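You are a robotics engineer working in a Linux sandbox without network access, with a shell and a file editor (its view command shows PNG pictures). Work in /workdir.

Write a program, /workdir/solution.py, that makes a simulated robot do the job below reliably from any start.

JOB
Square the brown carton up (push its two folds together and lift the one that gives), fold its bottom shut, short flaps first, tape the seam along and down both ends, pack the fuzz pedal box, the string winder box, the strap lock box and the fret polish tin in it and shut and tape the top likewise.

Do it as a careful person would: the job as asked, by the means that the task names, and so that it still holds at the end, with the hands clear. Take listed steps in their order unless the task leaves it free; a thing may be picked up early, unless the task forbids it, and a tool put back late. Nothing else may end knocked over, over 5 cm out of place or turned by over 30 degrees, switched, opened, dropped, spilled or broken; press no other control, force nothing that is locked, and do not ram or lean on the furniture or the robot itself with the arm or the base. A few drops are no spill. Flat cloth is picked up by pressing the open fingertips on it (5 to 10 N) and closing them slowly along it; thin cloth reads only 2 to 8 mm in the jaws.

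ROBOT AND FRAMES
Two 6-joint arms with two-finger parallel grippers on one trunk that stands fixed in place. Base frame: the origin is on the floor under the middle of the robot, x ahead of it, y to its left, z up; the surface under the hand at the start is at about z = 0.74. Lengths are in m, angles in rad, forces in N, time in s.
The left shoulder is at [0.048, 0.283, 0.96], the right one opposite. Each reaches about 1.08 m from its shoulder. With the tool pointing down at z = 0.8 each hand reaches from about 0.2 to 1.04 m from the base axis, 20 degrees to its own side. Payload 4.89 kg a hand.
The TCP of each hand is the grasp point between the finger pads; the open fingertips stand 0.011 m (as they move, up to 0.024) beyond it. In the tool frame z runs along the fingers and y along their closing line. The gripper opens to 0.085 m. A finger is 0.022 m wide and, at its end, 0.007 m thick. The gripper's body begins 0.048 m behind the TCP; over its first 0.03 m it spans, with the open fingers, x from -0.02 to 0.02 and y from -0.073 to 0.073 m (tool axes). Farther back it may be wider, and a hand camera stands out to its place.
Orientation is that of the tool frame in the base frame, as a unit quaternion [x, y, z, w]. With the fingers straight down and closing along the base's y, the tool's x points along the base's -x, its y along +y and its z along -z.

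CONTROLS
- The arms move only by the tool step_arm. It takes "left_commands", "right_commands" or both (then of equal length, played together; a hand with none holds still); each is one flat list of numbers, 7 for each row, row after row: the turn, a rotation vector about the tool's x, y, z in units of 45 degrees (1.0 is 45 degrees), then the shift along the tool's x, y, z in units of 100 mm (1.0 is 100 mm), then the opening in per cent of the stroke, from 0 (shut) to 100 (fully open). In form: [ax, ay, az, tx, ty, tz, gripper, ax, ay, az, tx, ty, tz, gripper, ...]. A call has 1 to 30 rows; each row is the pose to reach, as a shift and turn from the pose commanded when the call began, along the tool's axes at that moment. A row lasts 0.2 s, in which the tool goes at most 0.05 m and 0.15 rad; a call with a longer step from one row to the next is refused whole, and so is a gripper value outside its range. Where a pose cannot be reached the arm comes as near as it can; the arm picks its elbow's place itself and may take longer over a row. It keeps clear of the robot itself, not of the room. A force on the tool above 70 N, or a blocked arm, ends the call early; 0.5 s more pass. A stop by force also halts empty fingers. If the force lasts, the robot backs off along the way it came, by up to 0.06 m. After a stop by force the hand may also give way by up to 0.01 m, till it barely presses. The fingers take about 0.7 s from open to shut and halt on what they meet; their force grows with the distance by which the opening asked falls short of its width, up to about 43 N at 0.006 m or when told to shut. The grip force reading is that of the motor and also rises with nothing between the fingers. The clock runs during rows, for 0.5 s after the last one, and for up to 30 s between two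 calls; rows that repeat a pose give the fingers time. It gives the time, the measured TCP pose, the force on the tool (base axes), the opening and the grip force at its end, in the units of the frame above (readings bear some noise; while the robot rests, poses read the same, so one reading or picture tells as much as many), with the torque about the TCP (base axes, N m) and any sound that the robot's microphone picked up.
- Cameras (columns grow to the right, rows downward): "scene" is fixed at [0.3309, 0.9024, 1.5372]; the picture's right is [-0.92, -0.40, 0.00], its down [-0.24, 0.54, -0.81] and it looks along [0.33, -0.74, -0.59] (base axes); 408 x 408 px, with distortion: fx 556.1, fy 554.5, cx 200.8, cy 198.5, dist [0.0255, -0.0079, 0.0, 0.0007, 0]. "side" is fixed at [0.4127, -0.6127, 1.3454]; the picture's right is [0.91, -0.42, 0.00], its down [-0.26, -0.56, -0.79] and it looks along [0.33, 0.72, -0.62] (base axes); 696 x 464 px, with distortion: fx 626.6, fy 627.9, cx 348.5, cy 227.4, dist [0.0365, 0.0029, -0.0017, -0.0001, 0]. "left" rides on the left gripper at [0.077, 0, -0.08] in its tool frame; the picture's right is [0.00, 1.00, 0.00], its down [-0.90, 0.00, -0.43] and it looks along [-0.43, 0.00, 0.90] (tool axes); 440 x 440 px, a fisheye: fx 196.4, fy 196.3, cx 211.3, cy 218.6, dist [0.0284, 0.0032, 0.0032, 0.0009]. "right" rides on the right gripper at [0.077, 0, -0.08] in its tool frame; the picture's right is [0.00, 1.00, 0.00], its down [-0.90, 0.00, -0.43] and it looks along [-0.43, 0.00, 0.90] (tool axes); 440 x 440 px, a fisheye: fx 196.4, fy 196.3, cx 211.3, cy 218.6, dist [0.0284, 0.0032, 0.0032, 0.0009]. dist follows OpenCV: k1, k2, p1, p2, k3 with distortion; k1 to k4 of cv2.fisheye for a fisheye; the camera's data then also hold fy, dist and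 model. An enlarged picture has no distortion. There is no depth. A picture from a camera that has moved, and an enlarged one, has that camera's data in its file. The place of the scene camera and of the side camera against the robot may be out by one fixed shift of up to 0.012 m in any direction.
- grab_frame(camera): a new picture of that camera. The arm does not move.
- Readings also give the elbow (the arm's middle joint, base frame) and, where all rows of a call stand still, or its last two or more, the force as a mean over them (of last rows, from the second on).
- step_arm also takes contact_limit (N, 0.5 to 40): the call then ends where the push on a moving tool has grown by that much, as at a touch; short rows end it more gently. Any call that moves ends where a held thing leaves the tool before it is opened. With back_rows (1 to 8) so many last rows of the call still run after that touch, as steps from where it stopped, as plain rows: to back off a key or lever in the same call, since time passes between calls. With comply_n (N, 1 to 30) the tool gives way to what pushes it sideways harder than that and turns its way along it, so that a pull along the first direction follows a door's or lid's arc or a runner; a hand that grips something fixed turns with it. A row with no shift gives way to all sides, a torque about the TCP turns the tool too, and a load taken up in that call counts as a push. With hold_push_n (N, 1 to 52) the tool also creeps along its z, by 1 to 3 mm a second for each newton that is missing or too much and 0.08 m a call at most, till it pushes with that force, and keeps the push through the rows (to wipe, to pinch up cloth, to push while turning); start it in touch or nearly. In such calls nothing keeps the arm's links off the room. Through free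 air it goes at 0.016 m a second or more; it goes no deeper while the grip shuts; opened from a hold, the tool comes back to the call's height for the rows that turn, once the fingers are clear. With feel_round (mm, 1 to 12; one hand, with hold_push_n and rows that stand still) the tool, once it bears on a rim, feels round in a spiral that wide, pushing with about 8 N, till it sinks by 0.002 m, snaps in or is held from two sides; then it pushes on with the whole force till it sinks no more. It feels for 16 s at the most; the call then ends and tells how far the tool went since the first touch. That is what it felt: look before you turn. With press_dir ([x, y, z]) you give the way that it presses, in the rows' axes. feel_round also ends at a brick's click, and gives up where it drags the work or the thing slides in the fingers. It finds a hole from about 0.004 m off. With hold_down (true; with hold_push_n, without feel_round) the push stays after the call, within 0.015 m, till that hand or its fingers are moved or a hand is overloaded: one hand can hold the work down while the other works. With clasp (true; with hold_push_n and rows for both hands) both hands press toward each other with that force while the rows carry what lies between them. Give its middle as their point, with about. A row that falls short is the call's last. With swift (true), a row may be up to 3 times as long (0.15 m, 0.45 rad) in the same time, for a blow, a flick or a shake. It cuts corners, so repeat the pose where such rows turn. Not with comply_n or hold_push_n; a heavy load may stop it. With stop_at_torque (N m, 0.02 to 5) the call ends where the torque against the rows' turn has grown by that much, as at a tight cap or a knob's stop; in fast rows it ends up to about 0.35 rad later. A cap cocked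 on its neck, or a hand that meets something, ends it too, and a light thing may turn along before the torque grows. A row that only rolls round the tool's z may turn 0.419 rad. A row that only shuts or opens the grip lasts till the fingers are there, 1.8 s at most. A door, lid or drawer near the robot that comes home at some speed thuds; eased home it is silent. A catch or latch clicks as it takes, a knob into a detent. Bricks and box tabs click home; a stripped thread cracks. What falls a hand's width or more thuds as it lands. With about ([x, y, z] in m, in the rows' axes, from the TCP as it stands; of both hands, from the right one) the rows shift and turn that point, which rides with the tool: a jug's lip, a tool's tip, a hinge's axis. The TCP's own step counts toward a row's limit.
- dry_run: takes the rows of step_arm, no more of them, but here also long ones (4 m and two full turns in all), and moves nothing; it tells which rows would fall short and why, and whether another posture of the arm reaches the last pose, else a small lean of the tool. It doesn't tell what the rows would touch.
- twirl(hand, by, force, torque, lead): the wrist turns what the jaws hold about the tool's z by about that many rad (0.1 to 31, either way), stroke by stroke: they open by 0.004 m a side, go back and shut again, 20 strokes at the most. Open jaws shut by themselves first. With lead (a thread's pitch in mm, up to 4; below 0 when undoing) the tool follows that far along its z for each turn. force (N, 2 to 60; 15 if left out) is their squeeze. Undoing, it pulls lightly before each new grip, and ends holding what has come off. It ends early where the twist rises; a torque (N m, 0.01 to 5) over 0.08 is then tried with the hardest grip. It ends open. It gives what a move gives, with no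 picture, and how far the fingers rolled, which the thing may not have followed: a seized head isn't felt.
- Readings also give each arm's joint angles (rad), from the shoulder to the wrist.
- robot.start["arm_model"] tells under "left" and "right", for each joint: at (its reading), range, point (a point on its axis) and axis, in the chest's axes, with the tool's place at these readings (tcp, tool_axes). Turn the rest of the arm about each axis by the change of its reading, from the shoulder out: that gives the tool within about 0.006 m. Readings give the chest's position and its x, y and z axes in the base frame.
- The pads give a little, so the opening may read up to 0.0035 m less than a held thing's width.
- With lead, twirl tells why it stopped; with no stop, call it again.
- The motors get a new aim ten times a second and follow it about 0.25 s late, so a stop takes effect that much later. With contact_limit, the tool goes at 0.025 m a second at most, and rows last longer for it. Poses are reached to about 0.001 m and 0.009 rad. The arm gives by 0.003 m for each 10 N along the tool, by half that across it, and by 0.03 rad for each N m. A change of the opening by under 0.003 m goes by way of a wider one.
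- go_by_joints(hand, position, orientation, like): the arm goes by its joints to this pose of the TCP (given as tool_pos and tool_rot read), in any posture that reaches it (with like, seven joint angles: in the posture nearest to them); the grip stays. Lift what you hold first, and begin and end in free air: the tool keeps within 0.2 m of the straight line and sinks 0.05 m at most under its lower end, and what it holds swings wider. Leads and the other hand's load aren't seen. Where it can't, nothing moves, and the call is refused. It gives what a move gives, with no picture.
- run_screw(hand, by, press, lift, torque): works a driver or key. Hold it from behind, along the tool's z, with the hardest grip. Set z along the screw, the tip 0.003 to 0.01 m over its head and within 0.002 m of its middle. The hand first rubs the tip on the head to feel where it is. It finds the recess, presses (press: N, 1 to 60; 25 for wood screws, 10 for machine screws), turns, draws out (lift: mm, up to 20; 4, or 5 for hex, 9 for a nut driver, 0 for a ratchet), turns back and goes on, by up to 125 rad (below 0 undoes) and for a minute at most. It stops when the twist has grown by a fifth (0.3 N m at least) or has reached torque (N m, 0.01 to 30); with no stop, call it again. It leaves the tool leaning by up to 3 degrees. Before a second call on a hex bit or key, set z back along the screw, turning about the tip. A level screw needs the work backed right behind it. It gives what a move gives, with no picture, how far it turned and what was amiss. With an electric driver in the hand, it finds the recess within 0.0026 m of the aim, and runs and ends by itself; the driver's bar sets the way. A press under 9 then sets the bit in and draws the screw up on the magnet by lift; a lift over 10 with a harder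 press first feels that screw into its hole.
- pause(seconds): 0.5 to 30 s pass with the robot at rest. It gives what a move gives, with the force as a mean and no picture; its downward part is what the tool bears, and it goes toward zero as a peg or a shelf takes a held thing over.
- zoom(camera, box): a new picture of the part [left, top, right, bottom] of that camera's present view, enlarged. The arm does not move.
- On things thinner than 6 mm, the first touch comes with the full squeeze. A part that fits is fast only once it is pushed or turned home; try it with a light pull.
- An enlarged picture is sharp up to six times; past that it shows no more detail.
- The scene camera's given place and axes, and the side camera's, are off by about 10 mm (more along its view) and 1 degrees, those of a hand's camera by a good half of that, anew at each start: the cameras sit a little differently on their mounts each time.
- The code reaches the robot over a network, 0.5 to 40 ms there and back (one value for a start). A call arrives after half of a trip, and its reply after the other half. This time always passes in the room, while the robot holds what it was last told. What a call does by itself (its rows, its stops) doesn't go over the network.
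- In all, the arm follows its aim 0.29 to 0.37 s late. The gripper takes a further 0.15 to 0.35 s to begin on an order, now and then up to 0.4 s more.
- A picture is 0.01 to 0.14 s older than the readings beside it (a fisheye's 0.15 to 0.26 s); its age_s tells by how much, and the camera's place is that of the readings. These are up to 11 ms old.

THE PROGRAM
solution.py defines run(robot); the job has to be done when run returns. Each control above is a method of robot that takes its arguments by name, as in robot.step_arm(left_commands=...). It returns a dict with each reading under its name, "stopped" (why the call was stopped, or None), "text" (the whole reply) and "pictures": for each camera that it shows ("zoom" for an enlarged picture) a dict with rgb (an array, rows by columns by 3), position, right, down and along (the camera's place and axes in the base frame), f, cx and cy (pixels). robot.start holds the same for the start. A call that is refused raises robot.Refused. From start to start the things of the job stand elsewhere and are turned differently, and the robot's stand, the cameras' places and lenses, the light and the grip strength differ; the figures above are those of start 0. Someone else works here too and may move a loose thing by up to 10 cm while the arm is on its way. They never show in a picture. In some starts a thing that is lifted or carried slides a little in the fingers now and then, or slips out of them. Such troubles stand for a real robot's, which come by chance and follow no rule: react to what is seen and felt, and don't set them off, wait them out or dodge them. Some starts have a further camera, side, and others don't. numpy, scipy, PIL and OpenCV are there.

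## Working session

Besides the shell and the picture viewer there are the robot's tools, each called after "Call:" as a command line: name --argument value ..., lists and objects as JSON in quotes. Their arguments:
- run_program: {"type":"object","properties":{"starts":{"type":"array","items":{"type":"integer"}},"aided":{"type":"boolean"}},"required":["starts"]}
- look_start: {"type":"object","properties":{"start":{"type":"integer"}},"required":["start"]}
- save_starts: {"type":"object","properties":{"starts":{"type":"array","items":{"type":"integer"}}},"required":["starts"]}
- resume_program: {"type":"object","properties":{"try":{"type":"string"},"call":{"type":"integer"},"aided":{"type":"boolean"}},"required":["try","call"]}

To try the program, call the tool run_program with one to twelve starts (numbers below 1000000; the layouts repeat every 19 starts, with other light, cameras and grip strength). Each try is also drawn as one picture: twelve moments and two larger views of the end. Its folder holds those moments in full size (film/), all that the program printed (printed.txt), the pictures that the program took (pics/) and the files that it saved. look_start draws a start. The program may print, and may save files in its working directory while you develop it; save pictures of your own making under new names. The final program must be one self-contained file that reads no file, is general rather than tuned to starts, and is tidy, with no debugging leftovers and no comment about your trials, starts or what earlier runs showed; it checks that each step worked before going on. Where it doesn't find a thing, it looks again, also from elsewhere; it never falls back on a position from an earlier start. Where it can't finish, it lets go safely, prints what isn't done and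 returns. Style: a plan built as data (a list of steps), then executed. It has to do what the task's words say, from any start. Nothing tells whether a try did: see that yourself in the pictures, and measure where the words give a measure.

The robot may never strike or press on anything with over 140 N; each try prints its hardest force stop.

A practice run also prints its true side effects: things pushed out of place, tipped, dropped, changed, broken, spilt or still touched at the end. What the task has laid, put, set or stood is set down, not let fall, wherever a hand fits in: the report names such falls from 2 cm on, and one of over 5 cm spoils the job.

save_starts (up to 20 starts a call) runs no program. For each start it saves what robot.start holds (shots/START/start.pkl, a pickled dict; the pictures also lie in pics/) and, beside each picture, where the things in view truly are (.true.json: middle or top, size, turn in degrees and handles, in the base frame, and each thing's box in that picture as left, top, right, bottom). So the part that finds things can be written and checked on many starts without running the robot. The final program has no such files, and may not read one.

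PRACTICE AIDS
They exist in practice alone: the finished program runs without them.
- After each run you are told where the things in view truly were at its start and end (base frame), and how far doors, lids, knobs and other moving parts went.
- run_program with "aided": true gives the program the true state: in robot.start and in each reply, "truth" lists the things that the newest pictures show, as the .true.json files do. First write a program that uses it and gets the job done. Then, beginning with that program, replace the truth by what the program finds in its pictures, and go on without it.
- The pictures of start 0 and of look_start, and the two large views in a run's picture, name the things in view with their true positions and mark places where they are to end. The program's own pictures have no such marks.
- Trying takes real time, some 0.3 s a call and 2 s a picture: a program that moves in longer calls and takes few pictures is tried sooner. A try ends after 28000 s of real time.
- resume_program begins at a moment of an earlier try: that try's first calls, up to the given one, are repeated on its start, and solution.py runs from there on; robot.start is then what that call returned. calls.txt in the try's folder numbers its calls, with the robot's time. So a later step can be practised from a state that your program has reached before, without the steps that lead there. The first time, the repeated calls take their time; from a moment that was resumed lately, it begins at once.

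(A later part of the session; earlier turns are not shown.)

```bash
cd /workdir && cat src/a_base.py
```

```text
"""Square up a flat carton, shut and tape its bottom, pack it, shut and tape its top."""
import re
from collections import namedtuple
from itertools import product

import cv2
import numpy as np
from scipy.optimize import least_squares
from scipy.spatial.transform import Rotation

X, Y, Z = np.eye(3)
HANDS = ("left", "right")
SIDE = {"left": 1, "right": -1}
BENCH = 0.74
STROKE = 0.00085        # m of opening for each per cent
KNUCKLES = 0.11         # m from the fingertips back to where the gripper is widest


class Trouble(Exception):
    """A step did not come out as it should; it may be tried again."""


class Lost(Exception):
    """A thing of the job is nowhere to be seen."""


# ---------------------------------------------------------------- poses (4 x 4, angles in degrees)

def sin(deg):
    return np.sin(np.radians(deg))


def cos(deg):
    return np.cos(np.radians(deg))


def unit(v):
    return np.asarray(v, float) / np.linalg.norm(v)


def wrap(deg, period=360):
    return (deg + period / 2) % period - period / 2


def shift(*v):
    T = np.eye(4)
    T[:3, 3] = np.hstack(v)
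    return T


def turn(axis, deg):
    T = np.eye(4)
    T[:3, :3] = cv2.Rodrigues(unit(axis) * np.radians(deg))[0]
    return T


def axes(x, y):
    T = np.eye(4)
    T[:3, :3] = np.column_stack([x, y, np.cross(x, y)])
    return T


def on_bench(x, y, yaw):
    return shift(x, y, BENCH) @ turn(Z, yaw)


def at(T, p):
    return np.asarray(p, float) @ T[:3, :3].T + T[:3, 3]


def inv(T):
    return np.linalg.inv(T)


def raised(T, by):
    return shift(0, 0, by) @ T


def backed(T, by):
    return T @ shift(0, 0, -by)


def azimuth(v):
    return np.degrees(np.arctan2(v[1], v[0]))


def yaw_of(T):
    return azimuth(T[:3, 0])


def rotvec(T):
    return Rotation.from_matrix(T[:3, :3]).as_rotvec()


def blend(A, B, s):
    T = shift(A[:3, 3] * (1 - s) + B[:3, 3] * s)
    T[:3, :3] = A[:3, :3] @ cv2.Rodrigues(rotvec(inv(A) @ B) * s)[0]
    return T


def apart(A, B):
    """Distance (m) and angle (rad) between two poses."""
    D = inv(A) @ B
    return np.linalg.norm(D[:3, 3]), np.linalg.norm(rotvec(D))


def upright(camera, lean=0, toward=None):
    """Fingers down, the camera at that azimuth; then the hand's top leans toward another."""
    toward = camera if toward is None else toward
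    return turn([-sin(toward), cos(toward), 0], lean) @ turn(Z, camera) @ axes(X, -Y)


def tip(grip):
    """How far the fingertips stand beyond the TCP at this opening (per cent)."""
    return np.interp(grip, [0, 20, 40, 60, 80, 100], [.024, .0237, .0225, .020, .0163, .011])


def place(point, attitude, local=(0, 0, 0)):
    """The pose with this attitude whose point `local` lies at `point`."""
    return shift(point) @ attitude @ shift(-np.asarray(local, float))


# ---------------------------------------------------------------- the arms' reach

JOINT_RANGE = np.array([[-2.967, 2.967], [-1.658, 1.955], [-1, 2.76],
                        [-1.152, 4.765], [0.15, 2.967], [-3.054, 3.054]])


def shoulder(hand):
    return np.array([0.06, 0.42 * SIDE[hand], 0.96])


def joints(hand, T):
    """The joint angles for a TCP pose, and the reach (m) that is left."""
    s, along = SIDE[hand], T[:3, 2]
    wrist = T[:3, 3] - 0.242 * along - shoulder(hand)
    heading = np.arctan2(wrist[1], wrist[0]) + s * np.arcsin(min(1, 0.134 / np.hypot(*wrist[:2])))
    ahead = np.array([np.cos(heading), np.sin(heading), 0])
    across = np.cross(Z, ahead)
    link = unit(np.cross(along, across))
    a, b = (wrist - 0.1 * link) @ ahead, (wrist - 0.1 * link)[2]
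    elbow = np.arccos(np.clip((a * a + b * b - .425 ** 2 - .392 ** 2) / (2 * .425 * .392), -1, 1))
    lift = np.arctan2(a, b) - np.arctan2(.392 * np.sin(elbow), .425 + .392 * np.cos(elbow))
    pitch = (lift + elbow + np.pi / 2 - np.arctan2(link @ ahead, link[2]) + 1.335) % (2 * np.pi) - 1.335
    bend = np.arccos(np.clip(-s * along @ across, -1, 1))
    roll = -s * np.arctan2(link @ T[:3, 1], -link @ T[:3, 0])
    return np.array([-s * heading, lift, elbow, pitch, bend, roll]), 0.8168 - np.hypot(a, b)


def slack(hand, T):
    """Reach (m) left at a pose; a joint's room counts 0.1 m to the radian. Below 0: out of reach."""
    q, reach = joints(hand, T)
    return min(reach, 0.1 * np.minimum(q - JOINT_RANGE[:, 0], JOINT_RANGE[:, 1] - q).min())


def drawn_in(hand, T):
    """The pose, moved level toward the shoulder as far as it takes to be in reach."""
    inward = unit((shoulder(hand) - T[:3, 3]) * [1, 1, 0])
    for gone in np.arange(0, 0.4, 0.01):
        if joints(hand, shift(inward * gone) @ T)[1] > 0.012:
            break
    return shift(inward * gone) @ T


def easiest(hand, options):
    """Of several lists of poses, the first that is well in reach, else the least bad."""
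    return max(options, key=lambda poses: min(0.012, *(slack(hand, T) for T in poses)))


def swing(hand, A, B):
    """Poses from A to B that roll the wrist the way round that its range allows."""
    pivot = np.cross(A[:3, 2], B[:3, 2]) + [1e-9, 0, 0]
    tilt = np.degrees(np.arctan2(np.linalg.norm(pivot), A[:3, 2] @ B[:3, 2]))
    short = yaw_of(inv(turn(pivot, tilt) @ A) @ B)
    wanted = np.degrees(joints(hand, B)[0][5] - joints(hand, A)[0][5]) * -SIDE[hand]
    roll = min((short, short - 360, short + 360), key=lambda r: abs(r - wanted))
    return [shift(blend(A, B, s)[:3, 3]) @ turn(pivot, tilt * s) @ shift(-A[:3, 3]) @ A @ turn(Z, roll * s)
            for s in np.linspace(0, 1, 7)[1:]]


# ---------------------------------------------------------------- moving

class Arms:
    """Moves both hands through poses in the base frame and keeps their latest readings."""

    def __init__(self, robot):
        self.robot = robot
        self.reply = robot.start
        self.heard = ""
        self.holding = {}           # the width of what a hand carries
        self.aim = {h: self.pose(h) for h in HANDS}
        self.grip = {h: min(100.0, self.gap(h) / STROKE) for h in HANDS}

    def pose(self, hand):
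        T = shift(self.reply[hand + "_tool_pos"])
        T[:3, :3] = Rotation.from_quat(self.reply[hand + "_tool_rot"]).as_matrix()
        return T

    def force(self, hand):
        return np.array(self.reply.get(hand + "_mean force", self.reply[hand + "_ft_force"]))

    def gap(self, hand):
        return self.reply[hand + "_finger_gap"]

    def play(self, rows, **options):
        """Send rows of (pose, opening) for each hand. False if they were cut short."""
        commands = {}
        for h in rows:
            steps = [(inv(self.aim[h]) @ T, grip) for T, grip in rows[h][:30]]
            commands[h + "_commands"] = [float(v) for D, grip in steps
                                         for v in (*rotvec(D) / (np.pi / 4), *D[:3, 3] * 10, grip)]
        self.reply = self.robot.step_arm(**commands, **options)
        text, stopped = self.reply["text"], self.reply["stopped"]
        self.heard += " ".join(line for line in text.split("\n") if line.startswith("heard"))
        missed = 0
        for h in rows:
            self.aim[h], self.grip[h] = rows[h][:30][-1]
            off = apart(self.aim[h], self.pose(h))[0] if "short by" in text else 0
            if stopped or off > 0.005:
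                self.aim[h] = self.pose(h)
            missed = max(missed, off)
        parted = re.search(r"row (\d+) \((\w+) hand\): the held thing left", text)
        for h, width in self.holding.items():
            if self.gap(h) < width - 0.012 or parted and parted[2] == h:
                del self.holding[h]
                raise Trouble("what the %s hand held slipped out" % h)
        if not parted and (stopped or missed > 0.012):
            return False
        left_over = {h: r[int(parted[1]) - 1 if parted else 30:] for h, r in rows.items()}
        if not all(left_over.values()):
            return True
        if (parted or missed > 0.005) and not self.move(**{h: r[0][0] for h, r in left_over.items()}):
            return False
        return self.play(left_over, **options)

    def move(self, left=None, right=None, grips=None, speed=0.1, rate=0.5, rest=0, **options):
        """Go through a pose or a list of poses with either hand or both (m/s, rad/s)."""
        grips = grips or {}
        ways = {}
        for h, way in zip(HANDS, (left, right)):
            if way is not None or h in grips:
                way = [self.aim[h]] if way is None else [way] if isinstance(way, np.ndarray) else list(way)
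                ways[h] = [self.aim[h]] + way
        rows = {h: [] for h in ways}
        for k in range(1, max(map(len, ways.values()))):
            legs = {h: (w[min(k - 1, len(w) - 1)], w[min(k, len(w) - 1)]) for h, w in ways.items()}
            need = max(max(d / speed, a / rate) for d, a in (apart(*leg) for leg in legs.values()))
            n = max(1, int(np.ceil(need / 0.2 - 1e-6)))
            for h in ways:
                rows[h] += [(blend(*legs[h], (i + 1) / n), grips.get(h, self.grip[h])) for i in range(n)]
        return self.play({h: r + r[-1:] * rest for h, r in rows.items()}, **options)

    def must(self, *args, **options):
        if not self.move(*args, **options):
            raise Trouble("a move was cut short: %s" % (self.reply["stopped"] or "out of reach"))

    def travel(self, left=None, right=None, grips=None):
        """Go through free air, and take the poses reached there as the new aims."""
        ways = {}
        for h, goals in zip(HANDS, (left, right)):
            if goals is not None:
                stops = [self.aim[h]] + ([goals] if isinstance(goals, np.ndarray) else list(goals))
                ways[h] = [T for A, B in zip(stops, stops[1:]) for T in swing(h, A, B)]
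        self.must(**ways, grips=grips, speed=0.2, rate=0.7, rest=2)
        for h in ways:
            self.aim[h] = self.pose(h)

    def nudge(self, hand, *offset, **options):
        return self.move(**{hand: shift(*offset) @ self.aim[hand]}, **options)

    def touch(self, hand, goal, limit=3):
        """Creep toward a pose. True if something was met on the way."""
        return not self.move(**{hand: goal}, speed=0.012, contact_limit=limit) and bool(self.reply["stopped"])

    def ease(self, *args, limit=9, **options):
        """Go where nothing should be in the way, gently enough to stop if something is."""
        self.must(*args, speed=0.025, contact_limit=limit, **options)

    def rub(self, hand, poses, way, newtons, speed=0.02, rest=0, **options):
        """Go through the poses while pushing that way. The aim leaves out how far the arm crept to do so."""
        self.must(**{hand: poses}, speed=speed, rate=0.25, rest=rest, hold_push_n=newtons,
                  press_dir=[float(v) for v in unit(way) @ self.aim[hand][:3, :3]], **options)

    def lean_on(self, hand, newtons):
        """Press down, and keep pressing till the hand is moved again."""
        height = self.aim[hand][2, 3]
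        self.rub(hand, self.aim[hand], -Z, newtons, rest=12, hold_down=True)
        if self.pose(hand)[2, 3] < height - 0.018:
            raise Trouble("the %s hand found nothing firm to press on" % hand)

    def fingers(self, hand, grip):
        self.holding.pop(hand, None)
        self.move(grips={hand: grip}, rest=5)

    def take(self, hand, width):
        """Shut the fingers on a thing of that width."""
        self.fingers(hand, 0)
        if abs(self.gap(hand) - width) > 0.006:
            self.fingers(hand, min(100, (width + 0.03) / STROKE))
            raise Trouble("the %s hand did not get hold" % hand)
        self.holding[hand] = self.gap(hand)
```

```bash
cd /workdir && cat src/b_model.py
```

```text
# ---------------------------------------------------------------- the things of the job

LENGTH, WIDTH, CARD = 0.200, 0.140, 0.0035      # the carton inside, and the card's thickness
FLAP = 0.071
HINGE = {"near": 0.0465, "far": 0.0465, "left": 0.0505, "right": 0.0505}    # from the walls' middle
LYING = axes(Y, -Z)                             # the tube on its side, bottom end toward the robot


def block(T, half):
    """The corners of a box."""
    return at(T, np.array(list(product((-1, 1), repeat=3))) * half)


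def disc(T, radius):
    return at(T, [(radius * cos(a), radius * sin(a), 0) for a in range(0, 360, 15)])


class Carton(namedtuple("Carton", "stance x y yaw skew near far left right", defaults=[0.0] * 5)):
    """How the carton stands, how far it is out of square, and how far its upper flaps are folded in.

    It rests on its "side" (flat at a skew of 90), on its open "flaps", on an "end" or on its "bottom".
    """

    def base(self):
        return on_bench(self.x, self.y, self.yaw)

    def frame(self):
        """The middle of the walls; x runs along the seam and z toward the upper flaps."""
        if self.stance == "side":
            return self.base() @ shift(0, -WIDTH / 2 * sin(self.skew), CARD + WIDTH / 2 * cos(self.skew)) @ LYING
        if self.stance == "end":
            return self.base() @ shift(0, 0, LENGTH / 2 + CARD) @ turn(Y, -90) @ turn(Z, self.skew)
        return self.base() @ shift(0, 0, HINGE["left"] + (FLAP if self.stance == "flaps" else CARD / 2))

    def top(self):
        """The middle of the outer face of the upper flaps, once they are shut."""
        return self.frame() @ shift(0, 0, HINGE["left"] + CARD / 2)

    def floor(self):
        return self.base() @ shift(0, 0, 2 * CARD)

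    def wall(self, name):
        """The middle of a wall, with x outward."""
        s = 1 if name in ("far", "left") else -1
        if name in ("near", "far"):
            middle, heading = s * LENGTH / 2 * X, 90 - 90 * s - self.skew
        else:
            middle, heading = s * WIDTH / 2 * np.array([sin(self.skew), cos(self.skew), 0]), 90 * s
        return self.frame() @ shift(middle) @ turn(Z, heading) @ shift(CARD / 2, 0, 0)

    def crease(self, name):
        return self.wall(name) @ shift(0, 0, HINGE[name])

    def panels(self):
        """Walls and flaps as (pose, half sizes)."""
        under = 0 if self.stance in ("side", "flaps") else 90
        out = []
        for name, hinge in HINGE.items():
            F = self.wall(name)
            half = (WIDTH if name in ("near", "far") else LENGTH) / 2
            out.append((F, np.array([CARD / 2, half, hinge])))
            for end, fold in ((1, getattr(self, name)), (-1, under)):
                leaf = shift(0, 0, end * hinge) @ turn(Y, -end * fold) @ shift(0, 0, end * FLAP / 2)
                out.append((F @ leaf, np.array([CARD / 2, half - 0.003, FLAP / 2])))
        return out

    def solids(self):
        return [block(panel, half - 0.0005) for panel, half in self.panels()]

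    def height(self):
        return {"side": WIDTH * cos(self.skew) + 0.01, "flaps": 0.243, "end": 0.207, "bottom": 0.174}[self.stance]


# The colour is (hue, its leeway, least saturation, least brightness of its top against card's).
# Each thing has its place in the carton: `x` along the seam, and to the left or (below 0) the right
# by a tilt of the hand, as great as its width allows.
Item = namedtuple("Item", "name size round colour x tilt pose", defaults=[None])
ITEMS = (
    Item("fuzz pedal box", (0.105, 0.055, 0.042), False, (275, 25, 0.2, 0.55), 0.040, 10),
    Item("string winder box", (0.100, 0.040, 0.030), False, (215, 20, 0.35, 0.55), 0.042, -17),
    Item("strap lock box", (0.070, 0.046, 0.026), False, (22, 13, 0.65, 0.8), -0.054, -19),
    Item("fret polish tin", (0.051, 0.051, 0.030), True, (135, 35, 0.25, 0.55), -0.045, 14),
)


def ways_to_lie(item):
    """An item as it lies flat and, if it is a box, on its side."""
    length, width, height = item.size
    return [item] + [item._replace(size=(length, height, width))] * (not item.round)


def item_solids(item, lying, top_only=False):
    """Its coloured parts: all of a box; of a tin, the label on the lid and the body under the lid's rim."""
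    top, half = lying @ shift(0, 0, item.size[2]), np.array(item.size) / 2 * [1, 1, not top_only]
    if not item.round:
        return [block(top @ shift(0, 0, -half[2]), half)]
    body = np.vstack([disc(lying @ shift(0, 0, z), half[0] - 0.001) for z in (0, item.size[2] - 0.011)])
    return [disc(top, half[0] - 0.003)] + [body] * (not top_only)


# The gun's frame lies in its handle, with x toward the roller and z up as it rests on the bench.
GUN_HALF, HANDLE_WIDTH, ROLL_WIDTH = 0.029, 0.022, 0.048
HUB, HUB_RADIUS = np.array([0.134, 0.026, 0.02]), 0.037
HANDLE_END, PLATE_EDGE = -0.057, 0.042              # x and y
ROLLER, ROLLER_RADIUS = np.array([0.235, -0.0335, 0.0]), 0.012
GUN_GIVE = np.array([0.00035, 0.0016, 0.0016])      # m per N at the roller
GUN_GRASP = shift(0.03, 0, 0.002) @ turn(Y, -45) @ axes(-X, Y)


def gun_solids(gun):
    """Its red parts: the handle and the face of the hub, of which the plate hides most if it lies upside down."""
    hub, handle_front = disc(shift(HUB), HUB_RADIUS), 0.069
    if gun[2, 2] < -0.5:
        hub, handle_front = hub[hub[:, 1] > PLATE_EDGE] * [1, 1, -1], 0.055
    handle = block(shift((handle_front + HANDLE_END) / 2, 0, 0), [(handle_front - HANDLE_END) / 2, HANDLE_WIDTH / 2, 0.014])
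    return [at(gun, handle), at(gun, hub)]


def gun_on(x, z, facing, lead, newtons):
    """The gun, heading for -x with its handle leading by `lead`, and its roller bearing on (x, 0, z).

    The surface there faces that far up from +x. The pose allows for how the arm gives to the push.
    """
    normal, attitude = np.array([cos(facing), 0, sin(facing)]), turn(Y, -lead) @ axes(-Z, X)
    give = at(attitude, GUN_GIVE * (newtons * normal @ attitude[:3, :3]))
    return place([x, 0, z] + ROLLER_RADIUS * normal - give, attitude, ROLLER)


# ---------------------------------------------------------------- where the hands take hold

# Balls that make up a hand, as (x, y, z, radius) in its frame: fingers, knuckles, body and camera.
HAND = np.array([(0, -0.035, 0.005, 0.015), (0, 0.035, 0.005, 0.015), (0, -0.055, -0.08, 0.02), (0, 0.055, -0.08, 0.02),
                 (0, 0, -0.11, 0.053), (0.079, 0, -0.097, 0.022)])


def room_beside(carton, T):
    """How far a hand keeps from the open carton."""
    half = np.array([LENGTH / 2 + CARD, WIDTH / 2 + CARD, carton.height()])
    beyond = np.abs(at(inv(carton.base()) @ T, HAND[:, :3])) - half
    return (np.linalg.norm(np.maximum(beyond, 0), axis=1) - HAND[:, 3]).min()


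def fold_stop(flat, lean, squeeze):
    """Left hand: the fingertips' edge behind the left fold, their heels just off the bench."""
    return flat @ place([0, LENGTH / 2 - squeeze, 0.022 * sin(lean)], upright(90, lean), [-0.011, 0, tip(40)])


def fold_lift(flat, opened, squeeze, height=0.0):
    """Right hand: the fingertips' edge in the right fold, which takes it up along its arc."""
    y, z = -LENGTH / 2 - WIDTH * cos(opened) + squeeze, 0.004 + height + WIDTH * sin(opened)
    return flat @ place([0, y, z], upright(-90, 12), [-0.011, 0, tip(30)])


def fold_push(flat, opened, squeeze):
    """Right hand: the fingers' sides on the raised fold, leaning over it so as to keep the carton down."""
    lean = np.interp(opened, [30, 85, 97, 115], [0, 42, 42, 56])
    reach, proud = WIDTH - squeeze, CARD * max(sin(lean), sin(opened - lean))
    y, z = -LENGTH / 2 - reach * cos(opened) - proud * cos(lean), CARD + reach * sin(opened) + proud * sin(lean)
    return flat @ place([0, y, z], upright(-90, lean, 90), [-0.011, 0, tip(30) - 0.008])


def clasp(hand, half, lean, squeeze):
    """Two fingertips on a side wall, in a frame between the walls with y through them."""
    s = SIDE[hand]
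    return place([0, s * (half - squeeze), 0], turn(Y, -58) @ upright(90 * s, lean), [-0.011, 0, tip(60)])


def straddle(top, lean):
    """Left hand: a fingertip on each long flap, toward the near end."""
    return top @ place([-0.06, 0, 0], upright(180, lean), [0.011, 0, tip(68)])


def beside_seam(top, lean):
    """Left hand: shut fingertips on the left flap, clear of the tape."""
    return top @ place([0, 0.058, 0], upright(105, lean), [0.011, 0, tip(0)])


def riding(crease, fold, attitude, hold, by_edge):
    """Shut fingertips that take a flap along, and end on its face `hold` from the crease.

    Taking it by its edge presses the carton down, which keeps it from sliding away.
    """
    along, out = np.array([-sin(fold), 0, cos(fold)]), np.array([cos(fold), 0, sin(fold)])
    slope = attitude[:3, 2] @ along
    if by_edge and slope < 0:
        press = np.interp(-slope, [0.2, 0.7], [0, 0.004])
        return crease @ place(along * (FLAP - press) + out * CARD / 2 * sin(fold), attitude, [0, 0, tip(0)])
    corner = min(product((-0.011, 0.011), (-0.007, 0.007), [tip(0)]), key=lambda c: attitude[:3, :3] @ c @ out)
    radius = np.interp(slope, [0, 0.5], [FLAP - 0.011, hold])
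    return crease @ place(along * radius + out * CARD / 2, attitude, [corner[0], 0, tip(0)])
```

```bash
cd /workdir && cat src/c_eyes.py
```

```text
# ---------------------------------------------------------------- seeing

def camera_pose(picture):
    right = unit(picture["right"])
    return shift(picture["position"]) @ axes(right, unit(np.cross(picture["along"], right)))


def ramp(value, none, full):
    return np.clip((value - none) / (full - none), 0, 1)


def sample(image, points):
    """The image's values at pixel positions (rows x columns x 2)."""
    if not points.size:
        return np.zeros(points.shape[:2] + image.shape[2:])
    return cv2.remap(image, points.astype(np.float32), None, cv2.INTER_LINEAR, borderMode=cv2.BORDER_REPLICATE)


class View:
    """A picture without distortion, and the camera that took it."""

    def __init__(self, hand, picture, tool, error, white):
        self.hand, self.tool, self.given = hand, tool, camera_pose(picture)
        self.f, self.centre = picture["f"], np.array([picture["cx"], picture["cy"]])
        self.rgb = cv2.GaussianBlur(picture["rgb"].astype(np.float32), (0, 0), 0.8) / np.float32(white)
        self.allow_for(error)

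    def allow_for(self, error):
        """Take in by how much the camera sits off its given place on the tool."""
        self.camera = self.tool @ error @ inv(self.tool) @ self.given
        self.inward = inv(self.camera)

    def project(self, points):
        p = at(self.inward, points)
        return self.centre + self.f * p[..., :2] / np.maximum(p[..., 2:], 0.02)

    def rays(self, pixels):
        flat = (np.asarray(pixels, float) - self.centre) / self.f
        return np.concatenate([flat, np.ones_like(flat[..., :1])], -1) @ self.camera[:3, :3].T

    def on_level(self, pixel, z):
        ray = self.rays(pixel)
        return self.camera[:3, 3] + ray * (z - self.camera[2, 3]) / ray[2]

    def cover(self, solids, scale=1.0):
        """Which pixels the solids cover."""
        mask = np.zeros(np.round(np.multiply(self.rgb.shape[:2], scale)).astype(int), np.uint8)
        for corners in solids:
            pixels = ((self.project(corners) + 0.5) * scale - 0.5) * 16
            cv2.fillConvexPoly(mask, cv2.convexHull(pixels.astype(np.int32)), 1, shift=4)
        return mask

    def colours(self, points):
        """The logarithms of red, green and blue at points in space."""
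        return np.log(sample(self.rgb, self.project(np.reshape(points, (1, -1, 3))))[0] + 4).T

    def shows(self, solids):
        """The share of the solids' corners that lie in the picture."""
        pixels = self.project(np.vstack(solids))
        return ((pixels > 0) & (pixels < self.rgb.shape[1::-1])).all(1).mean()

    def brown(self):
        """For each pixel, from 0 to 1, how much it looks like card or tape."""
        r, g, b = np.moveaxis(np.log(cv2.GaussianBlur(self.rgb, (0, 0), 1) + 4), 2, 0)
        return np.minimum(ramp(r - b, 0.34, 0.48), ramp(g - b, 0.12, 0.22)) * ramp(r - g, 0.04, 0.12)

    def red(self):
        return self.tinted(2, 12, 0.25, 3)

    def tinted(self, hue, within, saturation, print_px, lit=1):
        """For each pixel, how much it has that colour; print up to that size, or enclosed by it, is painted over."""
        h, s, v = np.moveaxis(cv2.cvtColor(self.rgb, cv2.COLOR_RGB2HSV), 2, 0)
        like = np.minimum(ramp(np.abs(wrap(h - hue)), within + 5, within - 5), ramp(s, 0.7 * saturation, saturation))
        brush = cv2.getStructuringElement(cv2.MORPH_ELLIPSE, (int(print_px) | 1,) * 2)
        like = cv2.morphologyEx((like * lit * ramp(v, 20, 35)).astype(np.float32), cv2.MORPH_CLOSE, brush)
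        rims, _ = cv2.findContours((like > 0.5).astype(np.uint8), cv2.RETR_EXTERNAL, cv2.CHAIN_APPROX_SIMPLE)
        return np.maximum(like, cv2.erode(cv2.drawContours(np.zeros_like(like), rims, -1, 1, cv2.FILLED), None))


class Fit:
    """Lays a thing's outline over the patches of its colour in some views.

    `solids` gives the corners of the thing's convex parts for a vector of numbers, which are sought.
    """

    def __init__(self, solids, views, maps):
        self.solids, self.views, self.maps = solids, views, maps
        self.small = [cv2.resize(m, None, fx=0.25, fy=0.25, interpolation=cv2.INTER_AREA) - 0.5 for m in maps]

    def overlap(self, numbers):
        solids = self.solids(numbers)
        return sum(float((v.cover(solids, 0.25) * m).sum()) for v, m in zip(self.views, self.small))

    def filled(self, numbers):
        """The share of the thing that shows its colour, in the view where that is least."""
        covers = [view.cover(self.solids(numbers)) for view in self.views]
        return min((likeness * cover).sum() / max(1, cover.sum()) for likeness, cover in zip(self.maps, covers))

    def rough(self, numbers, steps):
        """Climb, in ever shorter steps, to where the thing covers most of its colour."""
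        numbers = np.array(numbers, float)
        best = self.overlap(numbers), numbers
        moves = [sign * row for row in np.diag(steps) if row.any() for sign in (1, -1)]
        for scale in (1, 0.5, 0.25, 0.12):
            for _ in range(20):
                top = max(((self.overlap(n), n) for n in (best[1] + scale * m for m in moves)), key=lambda t: t[0])
                if top[0] <= best[0]:
                    break
                best = top
        return best

    def outline(self, view, solids):
        """Points along the outline: the two corners each lies between, how far between, and its normal."""
        pixels, marks, first = view.project(np.vstack(solids)), [], 0
        for corners in solids:
            hull = first + cv2.convexHull(pixels[first:first + len(corners)].astype(np.float32), returnPoints=False)[:, 0]
            for i, j in zip(hull, np.roll(hull, -1)):
                n = int(min(np.linalg.norm(pixels[j] - pixels[i]) / 5 + 0.7, 100))
                marks += [(i, j, (k + 0.5) / n) for k in range(n)]
            first += len(corners)
        i, j, s = np.reshape(marks, (-1, 3)).T
        i, j, s = i.astype(int), j.astype(int), s[:, None]
        along = pixels[j] - pixels[i]
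        normal = along[:, ::-1] * [1, -1] / np.linalg.norm(along, axis=1, keepdims=True)
        point = pixels[i] + s * along
        beyond = sample(view.cover(solids), point[:, None] + normal[:, None] * np.array([[2.], [5], [8]]))
        keep = ~beyond.any(1) & ((point > 4) & (point < np.subtract(view.rgb.shape[1::-1], 5))).all(1)
        return i[keep], j[keep], s[keep], normal[keep], point[keep]

    def edges(self, view, likeness, point, normal, reach):
        """How far out along each normal the colour ends (px), or nan where it does not."""
        offsets = np.arange(-reach - 5.0, reach + 6)
        line = point[:, None] + normal[:, None] * offsets[:, None]
        drop = cv2.filter2D(sample(likeness, line), -1, np.array([[1, 1, 1, 1, 0, -1, -1, -1, -1]]) / 4)
        slope = np.linalg.norm(np.gradient(sample(view.rgb, line), axis=1), axis=2)
        rows = np.arange(len(point))
        k = 5 + (drop - 0.1 * np.abs(offsets) / reach)[:, 5:-5].argmax(1)
        clear = drop[rows, k] > 0.35
        k = k - 3 + (slope[rows[:, None], k[:, None] + np.arange(-3, 4)] * [.5, .8, 1, 1, 1, .8, .5]).argmax(1)
        near = slope[rows[:, None], k[:, None] + np.arange(-2, 3)] ** 2 + 1e-6
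        return np.where(clear, offsets[k] + near @ np.arange(-2, 3) / near.sum(1), np.nan)

    def fine(self, numbers, leeway):
        """Draw the outline onto the edges. Gives the numbers and the share of the outline that met one."""
        start, leeway = np.array(numbers, float), np.array(leeway, float)
        change = np.zeros(len(start))
        for reach in (12, 7, 4, 3):
            solids, found, total = self.solids(start + change * leeway), [], 0
            for view, likeness in zip(self.views, self.maps):
                i, j, s, normal, point = self.outline(view, solids)
                if len(point):
                    out = self.edges(view, likeness, point, normal, reach)
                    ok, total = np.isfinite(out), total + len(out)
                    found.append((view, i[ok], j[ok], s[ok], normal[ok], ((point * normal).sum(1) + out)[ok]))
            if sum(len(f[1]) for f in found) < 15:
                return start, 0.0

            def misses(change):
                corners, rows = np.vstack(self.solids(start + change * leeway)), []
                for view, i, j, s, normal, goal in found:
                    pixels = view.project(corners)
                    rows.append(((pixels[i] * (1 - s) + pixels[j] * s) * normal).sum(1) - goal)
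                return np.concatenate(rows + [change])

            best = least_squares(misses, change, loss="cauchy", f_scale=reach / 3, max_nfev=8)
            change = best.x
        return start + change * leeway, (np.abs(best.fun[:-len(start)]) < 2).sum() / total


def spot(shapes, views, colour, yaws, near, within):
    """Which of a thing's shapes fits best into one of the views, and its pose on the bench near a place; or None.

    A shape is a function from a pose to solids, and the height of its largest patch. The first is the usual one.
    """
    found = []
    for view in views:
        likeness = colour(view)
        _, _, stats, centres = cv2.connectedComponentsWithStats((likeness > 0.5).astype(np.uint8))
        patches = sorted(zip(stats[1:, 4], map(tuple, centres[1:])), reverse=True)[:12]
        for (k, (solids, height)), (area, centre) in product(enumerate(shapes), patches):
            fit = Fit(lambda numbers: solids(on_bench(*numbers)), [view], [likeness])
            x, y, _ = view.on_level(centre, BENCH + height)
            whole = view.cover(fit.solids([x, y, 0])).sum()
            if np.hypot(x - near[0], y - near[1]) > within or not 0.15 * whole < area < 2 * whole:
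                continue
            _, numbers = max((fit.rough([x, y, yaw], [0.016, 0.016, 16]) for yaw in yaws), key=lambda t: t[0])
            numbers, share = fit.fine(numbers, [0.01, 0.01, 10])
            found.append((share * fit.filled(numbers) * view.shows(fit.solids(numbers)), k, numbers))
    worth, k, numbers = max(found, key=lambda t: t[0] - 0.15 * t[1], default=(0, 0, None))
    if DEBUG: note('spot', '%.2f' % worth, k, fm([max([t[0] for t in found if t[1] == j] + [0]) for j in range(len(shapes))], 2))
    return (k, on_bench(*numbers)) if worth > 0.45 else None


def likeness_of_light(carton, view, brown, lit):
    """How well the picture agrees with this carton, whose faces are the brighter the more they face up."""
    pixels = np.stack(np.meshgrid(*(np.arange(2, n, 5) for n in view.rgb.shape[1::-1])), -1).reshape(-1, 2)
    rays, depth, upward = view.rays(pixels), np.full(len(pixels), np.inf), np.zeros(len(pixels))
    for panel, half in carton.panels():
        eye, way = at(inv(panel), view.camera[:3, 3]), rays @ panel[:3, :3]
        far = -eye[0] / way[:, 0]
        hit = (far > 0) & (far < depth) & (np.abs(eye + way * far[:, None])[:, 1:] < half[1:]).all(1)
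        depth[hit], upward[hit] = far[hit], panel[2, 0] * np.sign(eye[0])
    seen = np.isfinite(depth)
    column, row = pixels[seen].T
    unlike = np.abs(ramp(view.rgb[row, column, 1] / lit, 0.35, 0.75) - ramp(upward[seen], 0.15, 0.85))
    return (brown[row, column] * (1 - 0.35 * unlike) - 0.5).sum()


class Eyes:
    """Finds the things of the job with the two hand cameras."""

    def __init__(self, arms):
        self.arms = arms
        start = arms.reply["pictures"]
        self.lens = {h: (start[h]["f"], np.array([start[h]["cx"], start[h]["cy"]])) for h in HANDS}
        self.mount = {h: inv(arms.pose(h)) @ camera_pose(start[h]) for h in HANDS}
        self.error = dict.fromkeys(HANDS, np.eye(4))
        self.white = dict.fromkeys(HANDS, np.ones(3))
        self.lit = {}               # how bright card that faces up is to each camera

    def facing(self, target, eye, camera=180):
        """The TCP pose with the camera at `eye`, at that azimuth from the fingers, and the target in clear view."""
        away = np.subtract(eye, target)
        slant = np.degrees(np.arctan2(np.hypot(*away[:2]), away[2]))
        attitude = upright(0, 0.7 * slant, azimuth(away)) @ turn(Z, -camera)
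        return place(eye, attitude, self.mount["left"][:3, 3])

    def picture(self, hand, points, margin):
        """An enlarged picture of some points and of what lies within `margin` of them."""
        f, centre = self.lens[hand]
        tool = self.arms.pose(hand)
        p = at(inv(tool @ self.mount[hand]), np.vstack(points))
        off = np.hypot(p[:, 0], p[:, 1])[:, None]
        pixels = centre + f * np.arctan2(off, p[:, 2:]) * p[:, :2] / off
        half = np.clip(np.ptp(pixels, axis=0).max() / 2 + f * np.arctan(margin / np.linalg.norm(p.mean(0))), 40, 150)
        middle = np.clip((pixels.min(0) + pixels.max(0)) / 2, half, 440 - half)
        reply = self.arms.robot.zoom(camera=hand, box=[int(v) for v in (*(middle - half), *(middle + half))])
        return View(hand, reply["pictures"]["zoom"], tool, self.error[hand], self.white[hand])

    def balance(self, view, region):
        """Take the grey of the bench, which fills most of a region, for this camera's white."""
        r, g, b = view.colours(region)
        grey = (np.abs(r - g) < 0.13) & (np.abs(b - g) < 0.16) & (g > np.log(80))
        if grey.any():
            cast = np.exp([np.median((r - g)[grey]), 0, np.median((b - g)[grey])])
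            self.white[view.hand] = self.white[view.hand] * cast
            view.rgb /= np.float32(cast)

    def bench_edge(self, view, y):
        """Where the grey of the bench begins, ahead of the robot and about that y; or None."""
        xs, firsts = np.arange(0.35, 0.95, 0.002), []
        for line in y + np.arange(-0.15, 0.15, 0.01):
            r, g, b = view.colours([(x, line, BENCH) for x in xs])
            grey = (np.abs(r - g) < 0.1) & (np.abs(b - g) < 0.1) & (g > np.log(75))
            firsts += list(xs[np.flatnonzero(np.convolve(grey, np.ones(8), "valid") == 8)[:1]])
        return np.percentile(firsts, 25) if len(firsts) > 10 else None

    def flat_carton(self, views, near, within):
        """The carton as it lies flat, or None."""
        def lying(middle):
            return Carton("side", *at(middle, [0, WIDTH / 2, 0])[:2], wrap(yaw_of(middle)), 88)

        found = spot([(lambda T: lying(T).solids(), 0.005)], views, View.brown, (-25, 0, 25), near, within)
        return found and lying(found[1])

    def gun(self, views, near, within):
        """How the tape gun lies, or None."""
        ways = (shift(-HUB[0], -HUB[1], GUN_HALF), shift(0, 0, GUN_HALF) @ turn(X, 180))
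        shapes = [(lambda T, way=way: gun_solids(T @ way), z) for way, z in zip(ways, (GUN_HALF + HUB[2], GUN_HALF))]
        found = spot(shapes, views, View.red, range(0, 360, 30), near, within)
        return found and found[1] @ ways[found[0]]

    def handle_end(self):
        """Placeholder."""
        return self.picture("right", [at(self.arms.pose("right") @ inv(GUN_GRASP), [HANDLE_END, 0, 0.005])], 0.03)

    def item(self, item, views, near, within, hidden=(), packed=False):
        """A thing to pack, with its pose and its size as it lies; or None. What the `hidden` solids cover is left out.

        In the carton only its top is lit well enough to tell its colour. The tin's label pales where it glares.
        """
        def colour(view):
            hue, leeway, saturation, least = item.colour
            bright = view.rgb.max(2) / self.lit[view.hand]
            pale = np.interp(bright, [0.9, 1.2, 1.6], [1, 0.6, 0.25]) if item.round else 1
            print_px = 0.016 * view.f / np.linalg.norm(view.camera[:3, 3] - [*near[:2], BENCH])
            lit = ramp(bright, 0.8 * least, least) if packed else 1
            return view.tinted(hue, leeway, saturation * pale, print_px, lit) * (1 - view.cover(hidden))

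        ways = ways_to_lie(item)
        shapes = [(lambda T, way=way: item_solids(way, raised(T, 2 * CARD * packed), packed), way.size[2]) for way in ways]
        found = spot(shapes, views, colour, (0,) if item.round else (0, 60, 120), near, within)
        return found and ways[found[0]]._replace(pose=found[1])

    def calibrate(self, flat, views):
        """Find the flat carton together with how each camera sits on its hand; None if they do not agree."""
        def solids(numbers):
            for hand, off in zip(HANDS, numbers[3:].reshape(2, 6)):
                slip = shift(off[:3])
                slip[:3, :3] = cv2.Rodrigues(off[3:])[0]
                self.error[hand] = self.mount[hand] @ slip @ inv(self.mount[hand])
            for view in views:
                view.allow_for(self.error[view.hand])
            return Carton("side", *numbers[:3], 88).solids()

        fit = Fit(solids, views, [view.brown() for view in views])
        _, numbers = fit.rough([*flat[1:4]] + [0] * 12, [0.016, 0.016, 6] + [0.006, 0.006, 0.008, 0, 0, 0] * 2)
        numbers, share = fit.fine(numbers, [0.02, 0.02, 5] + ([0.005] * 3 + [0.008] * 3) * 2)
        card = solids(numbers)
        if DEBUG: note('calibrate', '%.2f' % share, fm(numbers[3:] * 1000))
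        if share < 0.8:
            return None
        for hand in HANDS:
            self.lit[hand] = np.median(np.concatenate([v.rgb[v.cover(card) > 0, 1] for v in views if v.hand == hand]))
        return Carton("side", *numbers[:3], 88)

    def carton(self, guess, views):
        """How well the carton is seen near the guess, from 0 to 1, and the carton as it is there."""
        lying = guess.stance == "side"
        fit = Fit(lambda numbers: Carton(guess.stance, *numbers).solids(), views, [view.brown() for view in views])
        free = np.array([not lying and fold < 80 for fold in guess[5:]])
        _, numbers = fit.rough(guess[1:], [0.02, 0.02, 8, 12 * lying, 0, 0, *(free[2:] * (np.array(guess[7:]) > 20) * 30)])
        numbers, share = fit.fine(numbers, [0.02, 0.02, 8, 5, *2 * free])
        return share * fit.filled(numbers), Carton(guess.stance, *numbers)

    def fold(self, carton, name, views):
        """Roughly how far a flap is folded in, as told by its outline and the light on it."""
        browns = [view.brown() for view in views]
        return max(range(0, 81, 10), key=lambda fold: sum(
            likeness_of_light(carton._replace(**{name: fold}), view, brown, self.lit[view.hand])
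            for view, brown in zip(views, browns)))

    def taped(self, carton, view):
        """For points along the seam and then down the near wall, whether it is redder there than to either side."""
        line = [(x, 0) for x in np.linspace(-0.095, 0.095, 20)]
        line += [(-LENGTH / 2 - CARD, -z) for z in np.linspace(0.01, 0.035, 6)]
        red = {}
        for y in (-0.05, -0.007, 0.007, 0.05):
            r, g, _ = view.colours(at(carton.top(), [(x, y + dy, z) for x, z in line for dy in (-0.002, 0, 0.002)]))
            red[y] = (r - g).reshape(-1, 3).mean(1)
        covered = np.minimum(red[-0.007] - red[-0.05], red[0.007] - red[0.05]) > 0.04
        if DEBUG: note('taped', ''.join('.#'[int(k)] for k in covered))
        return covered
```

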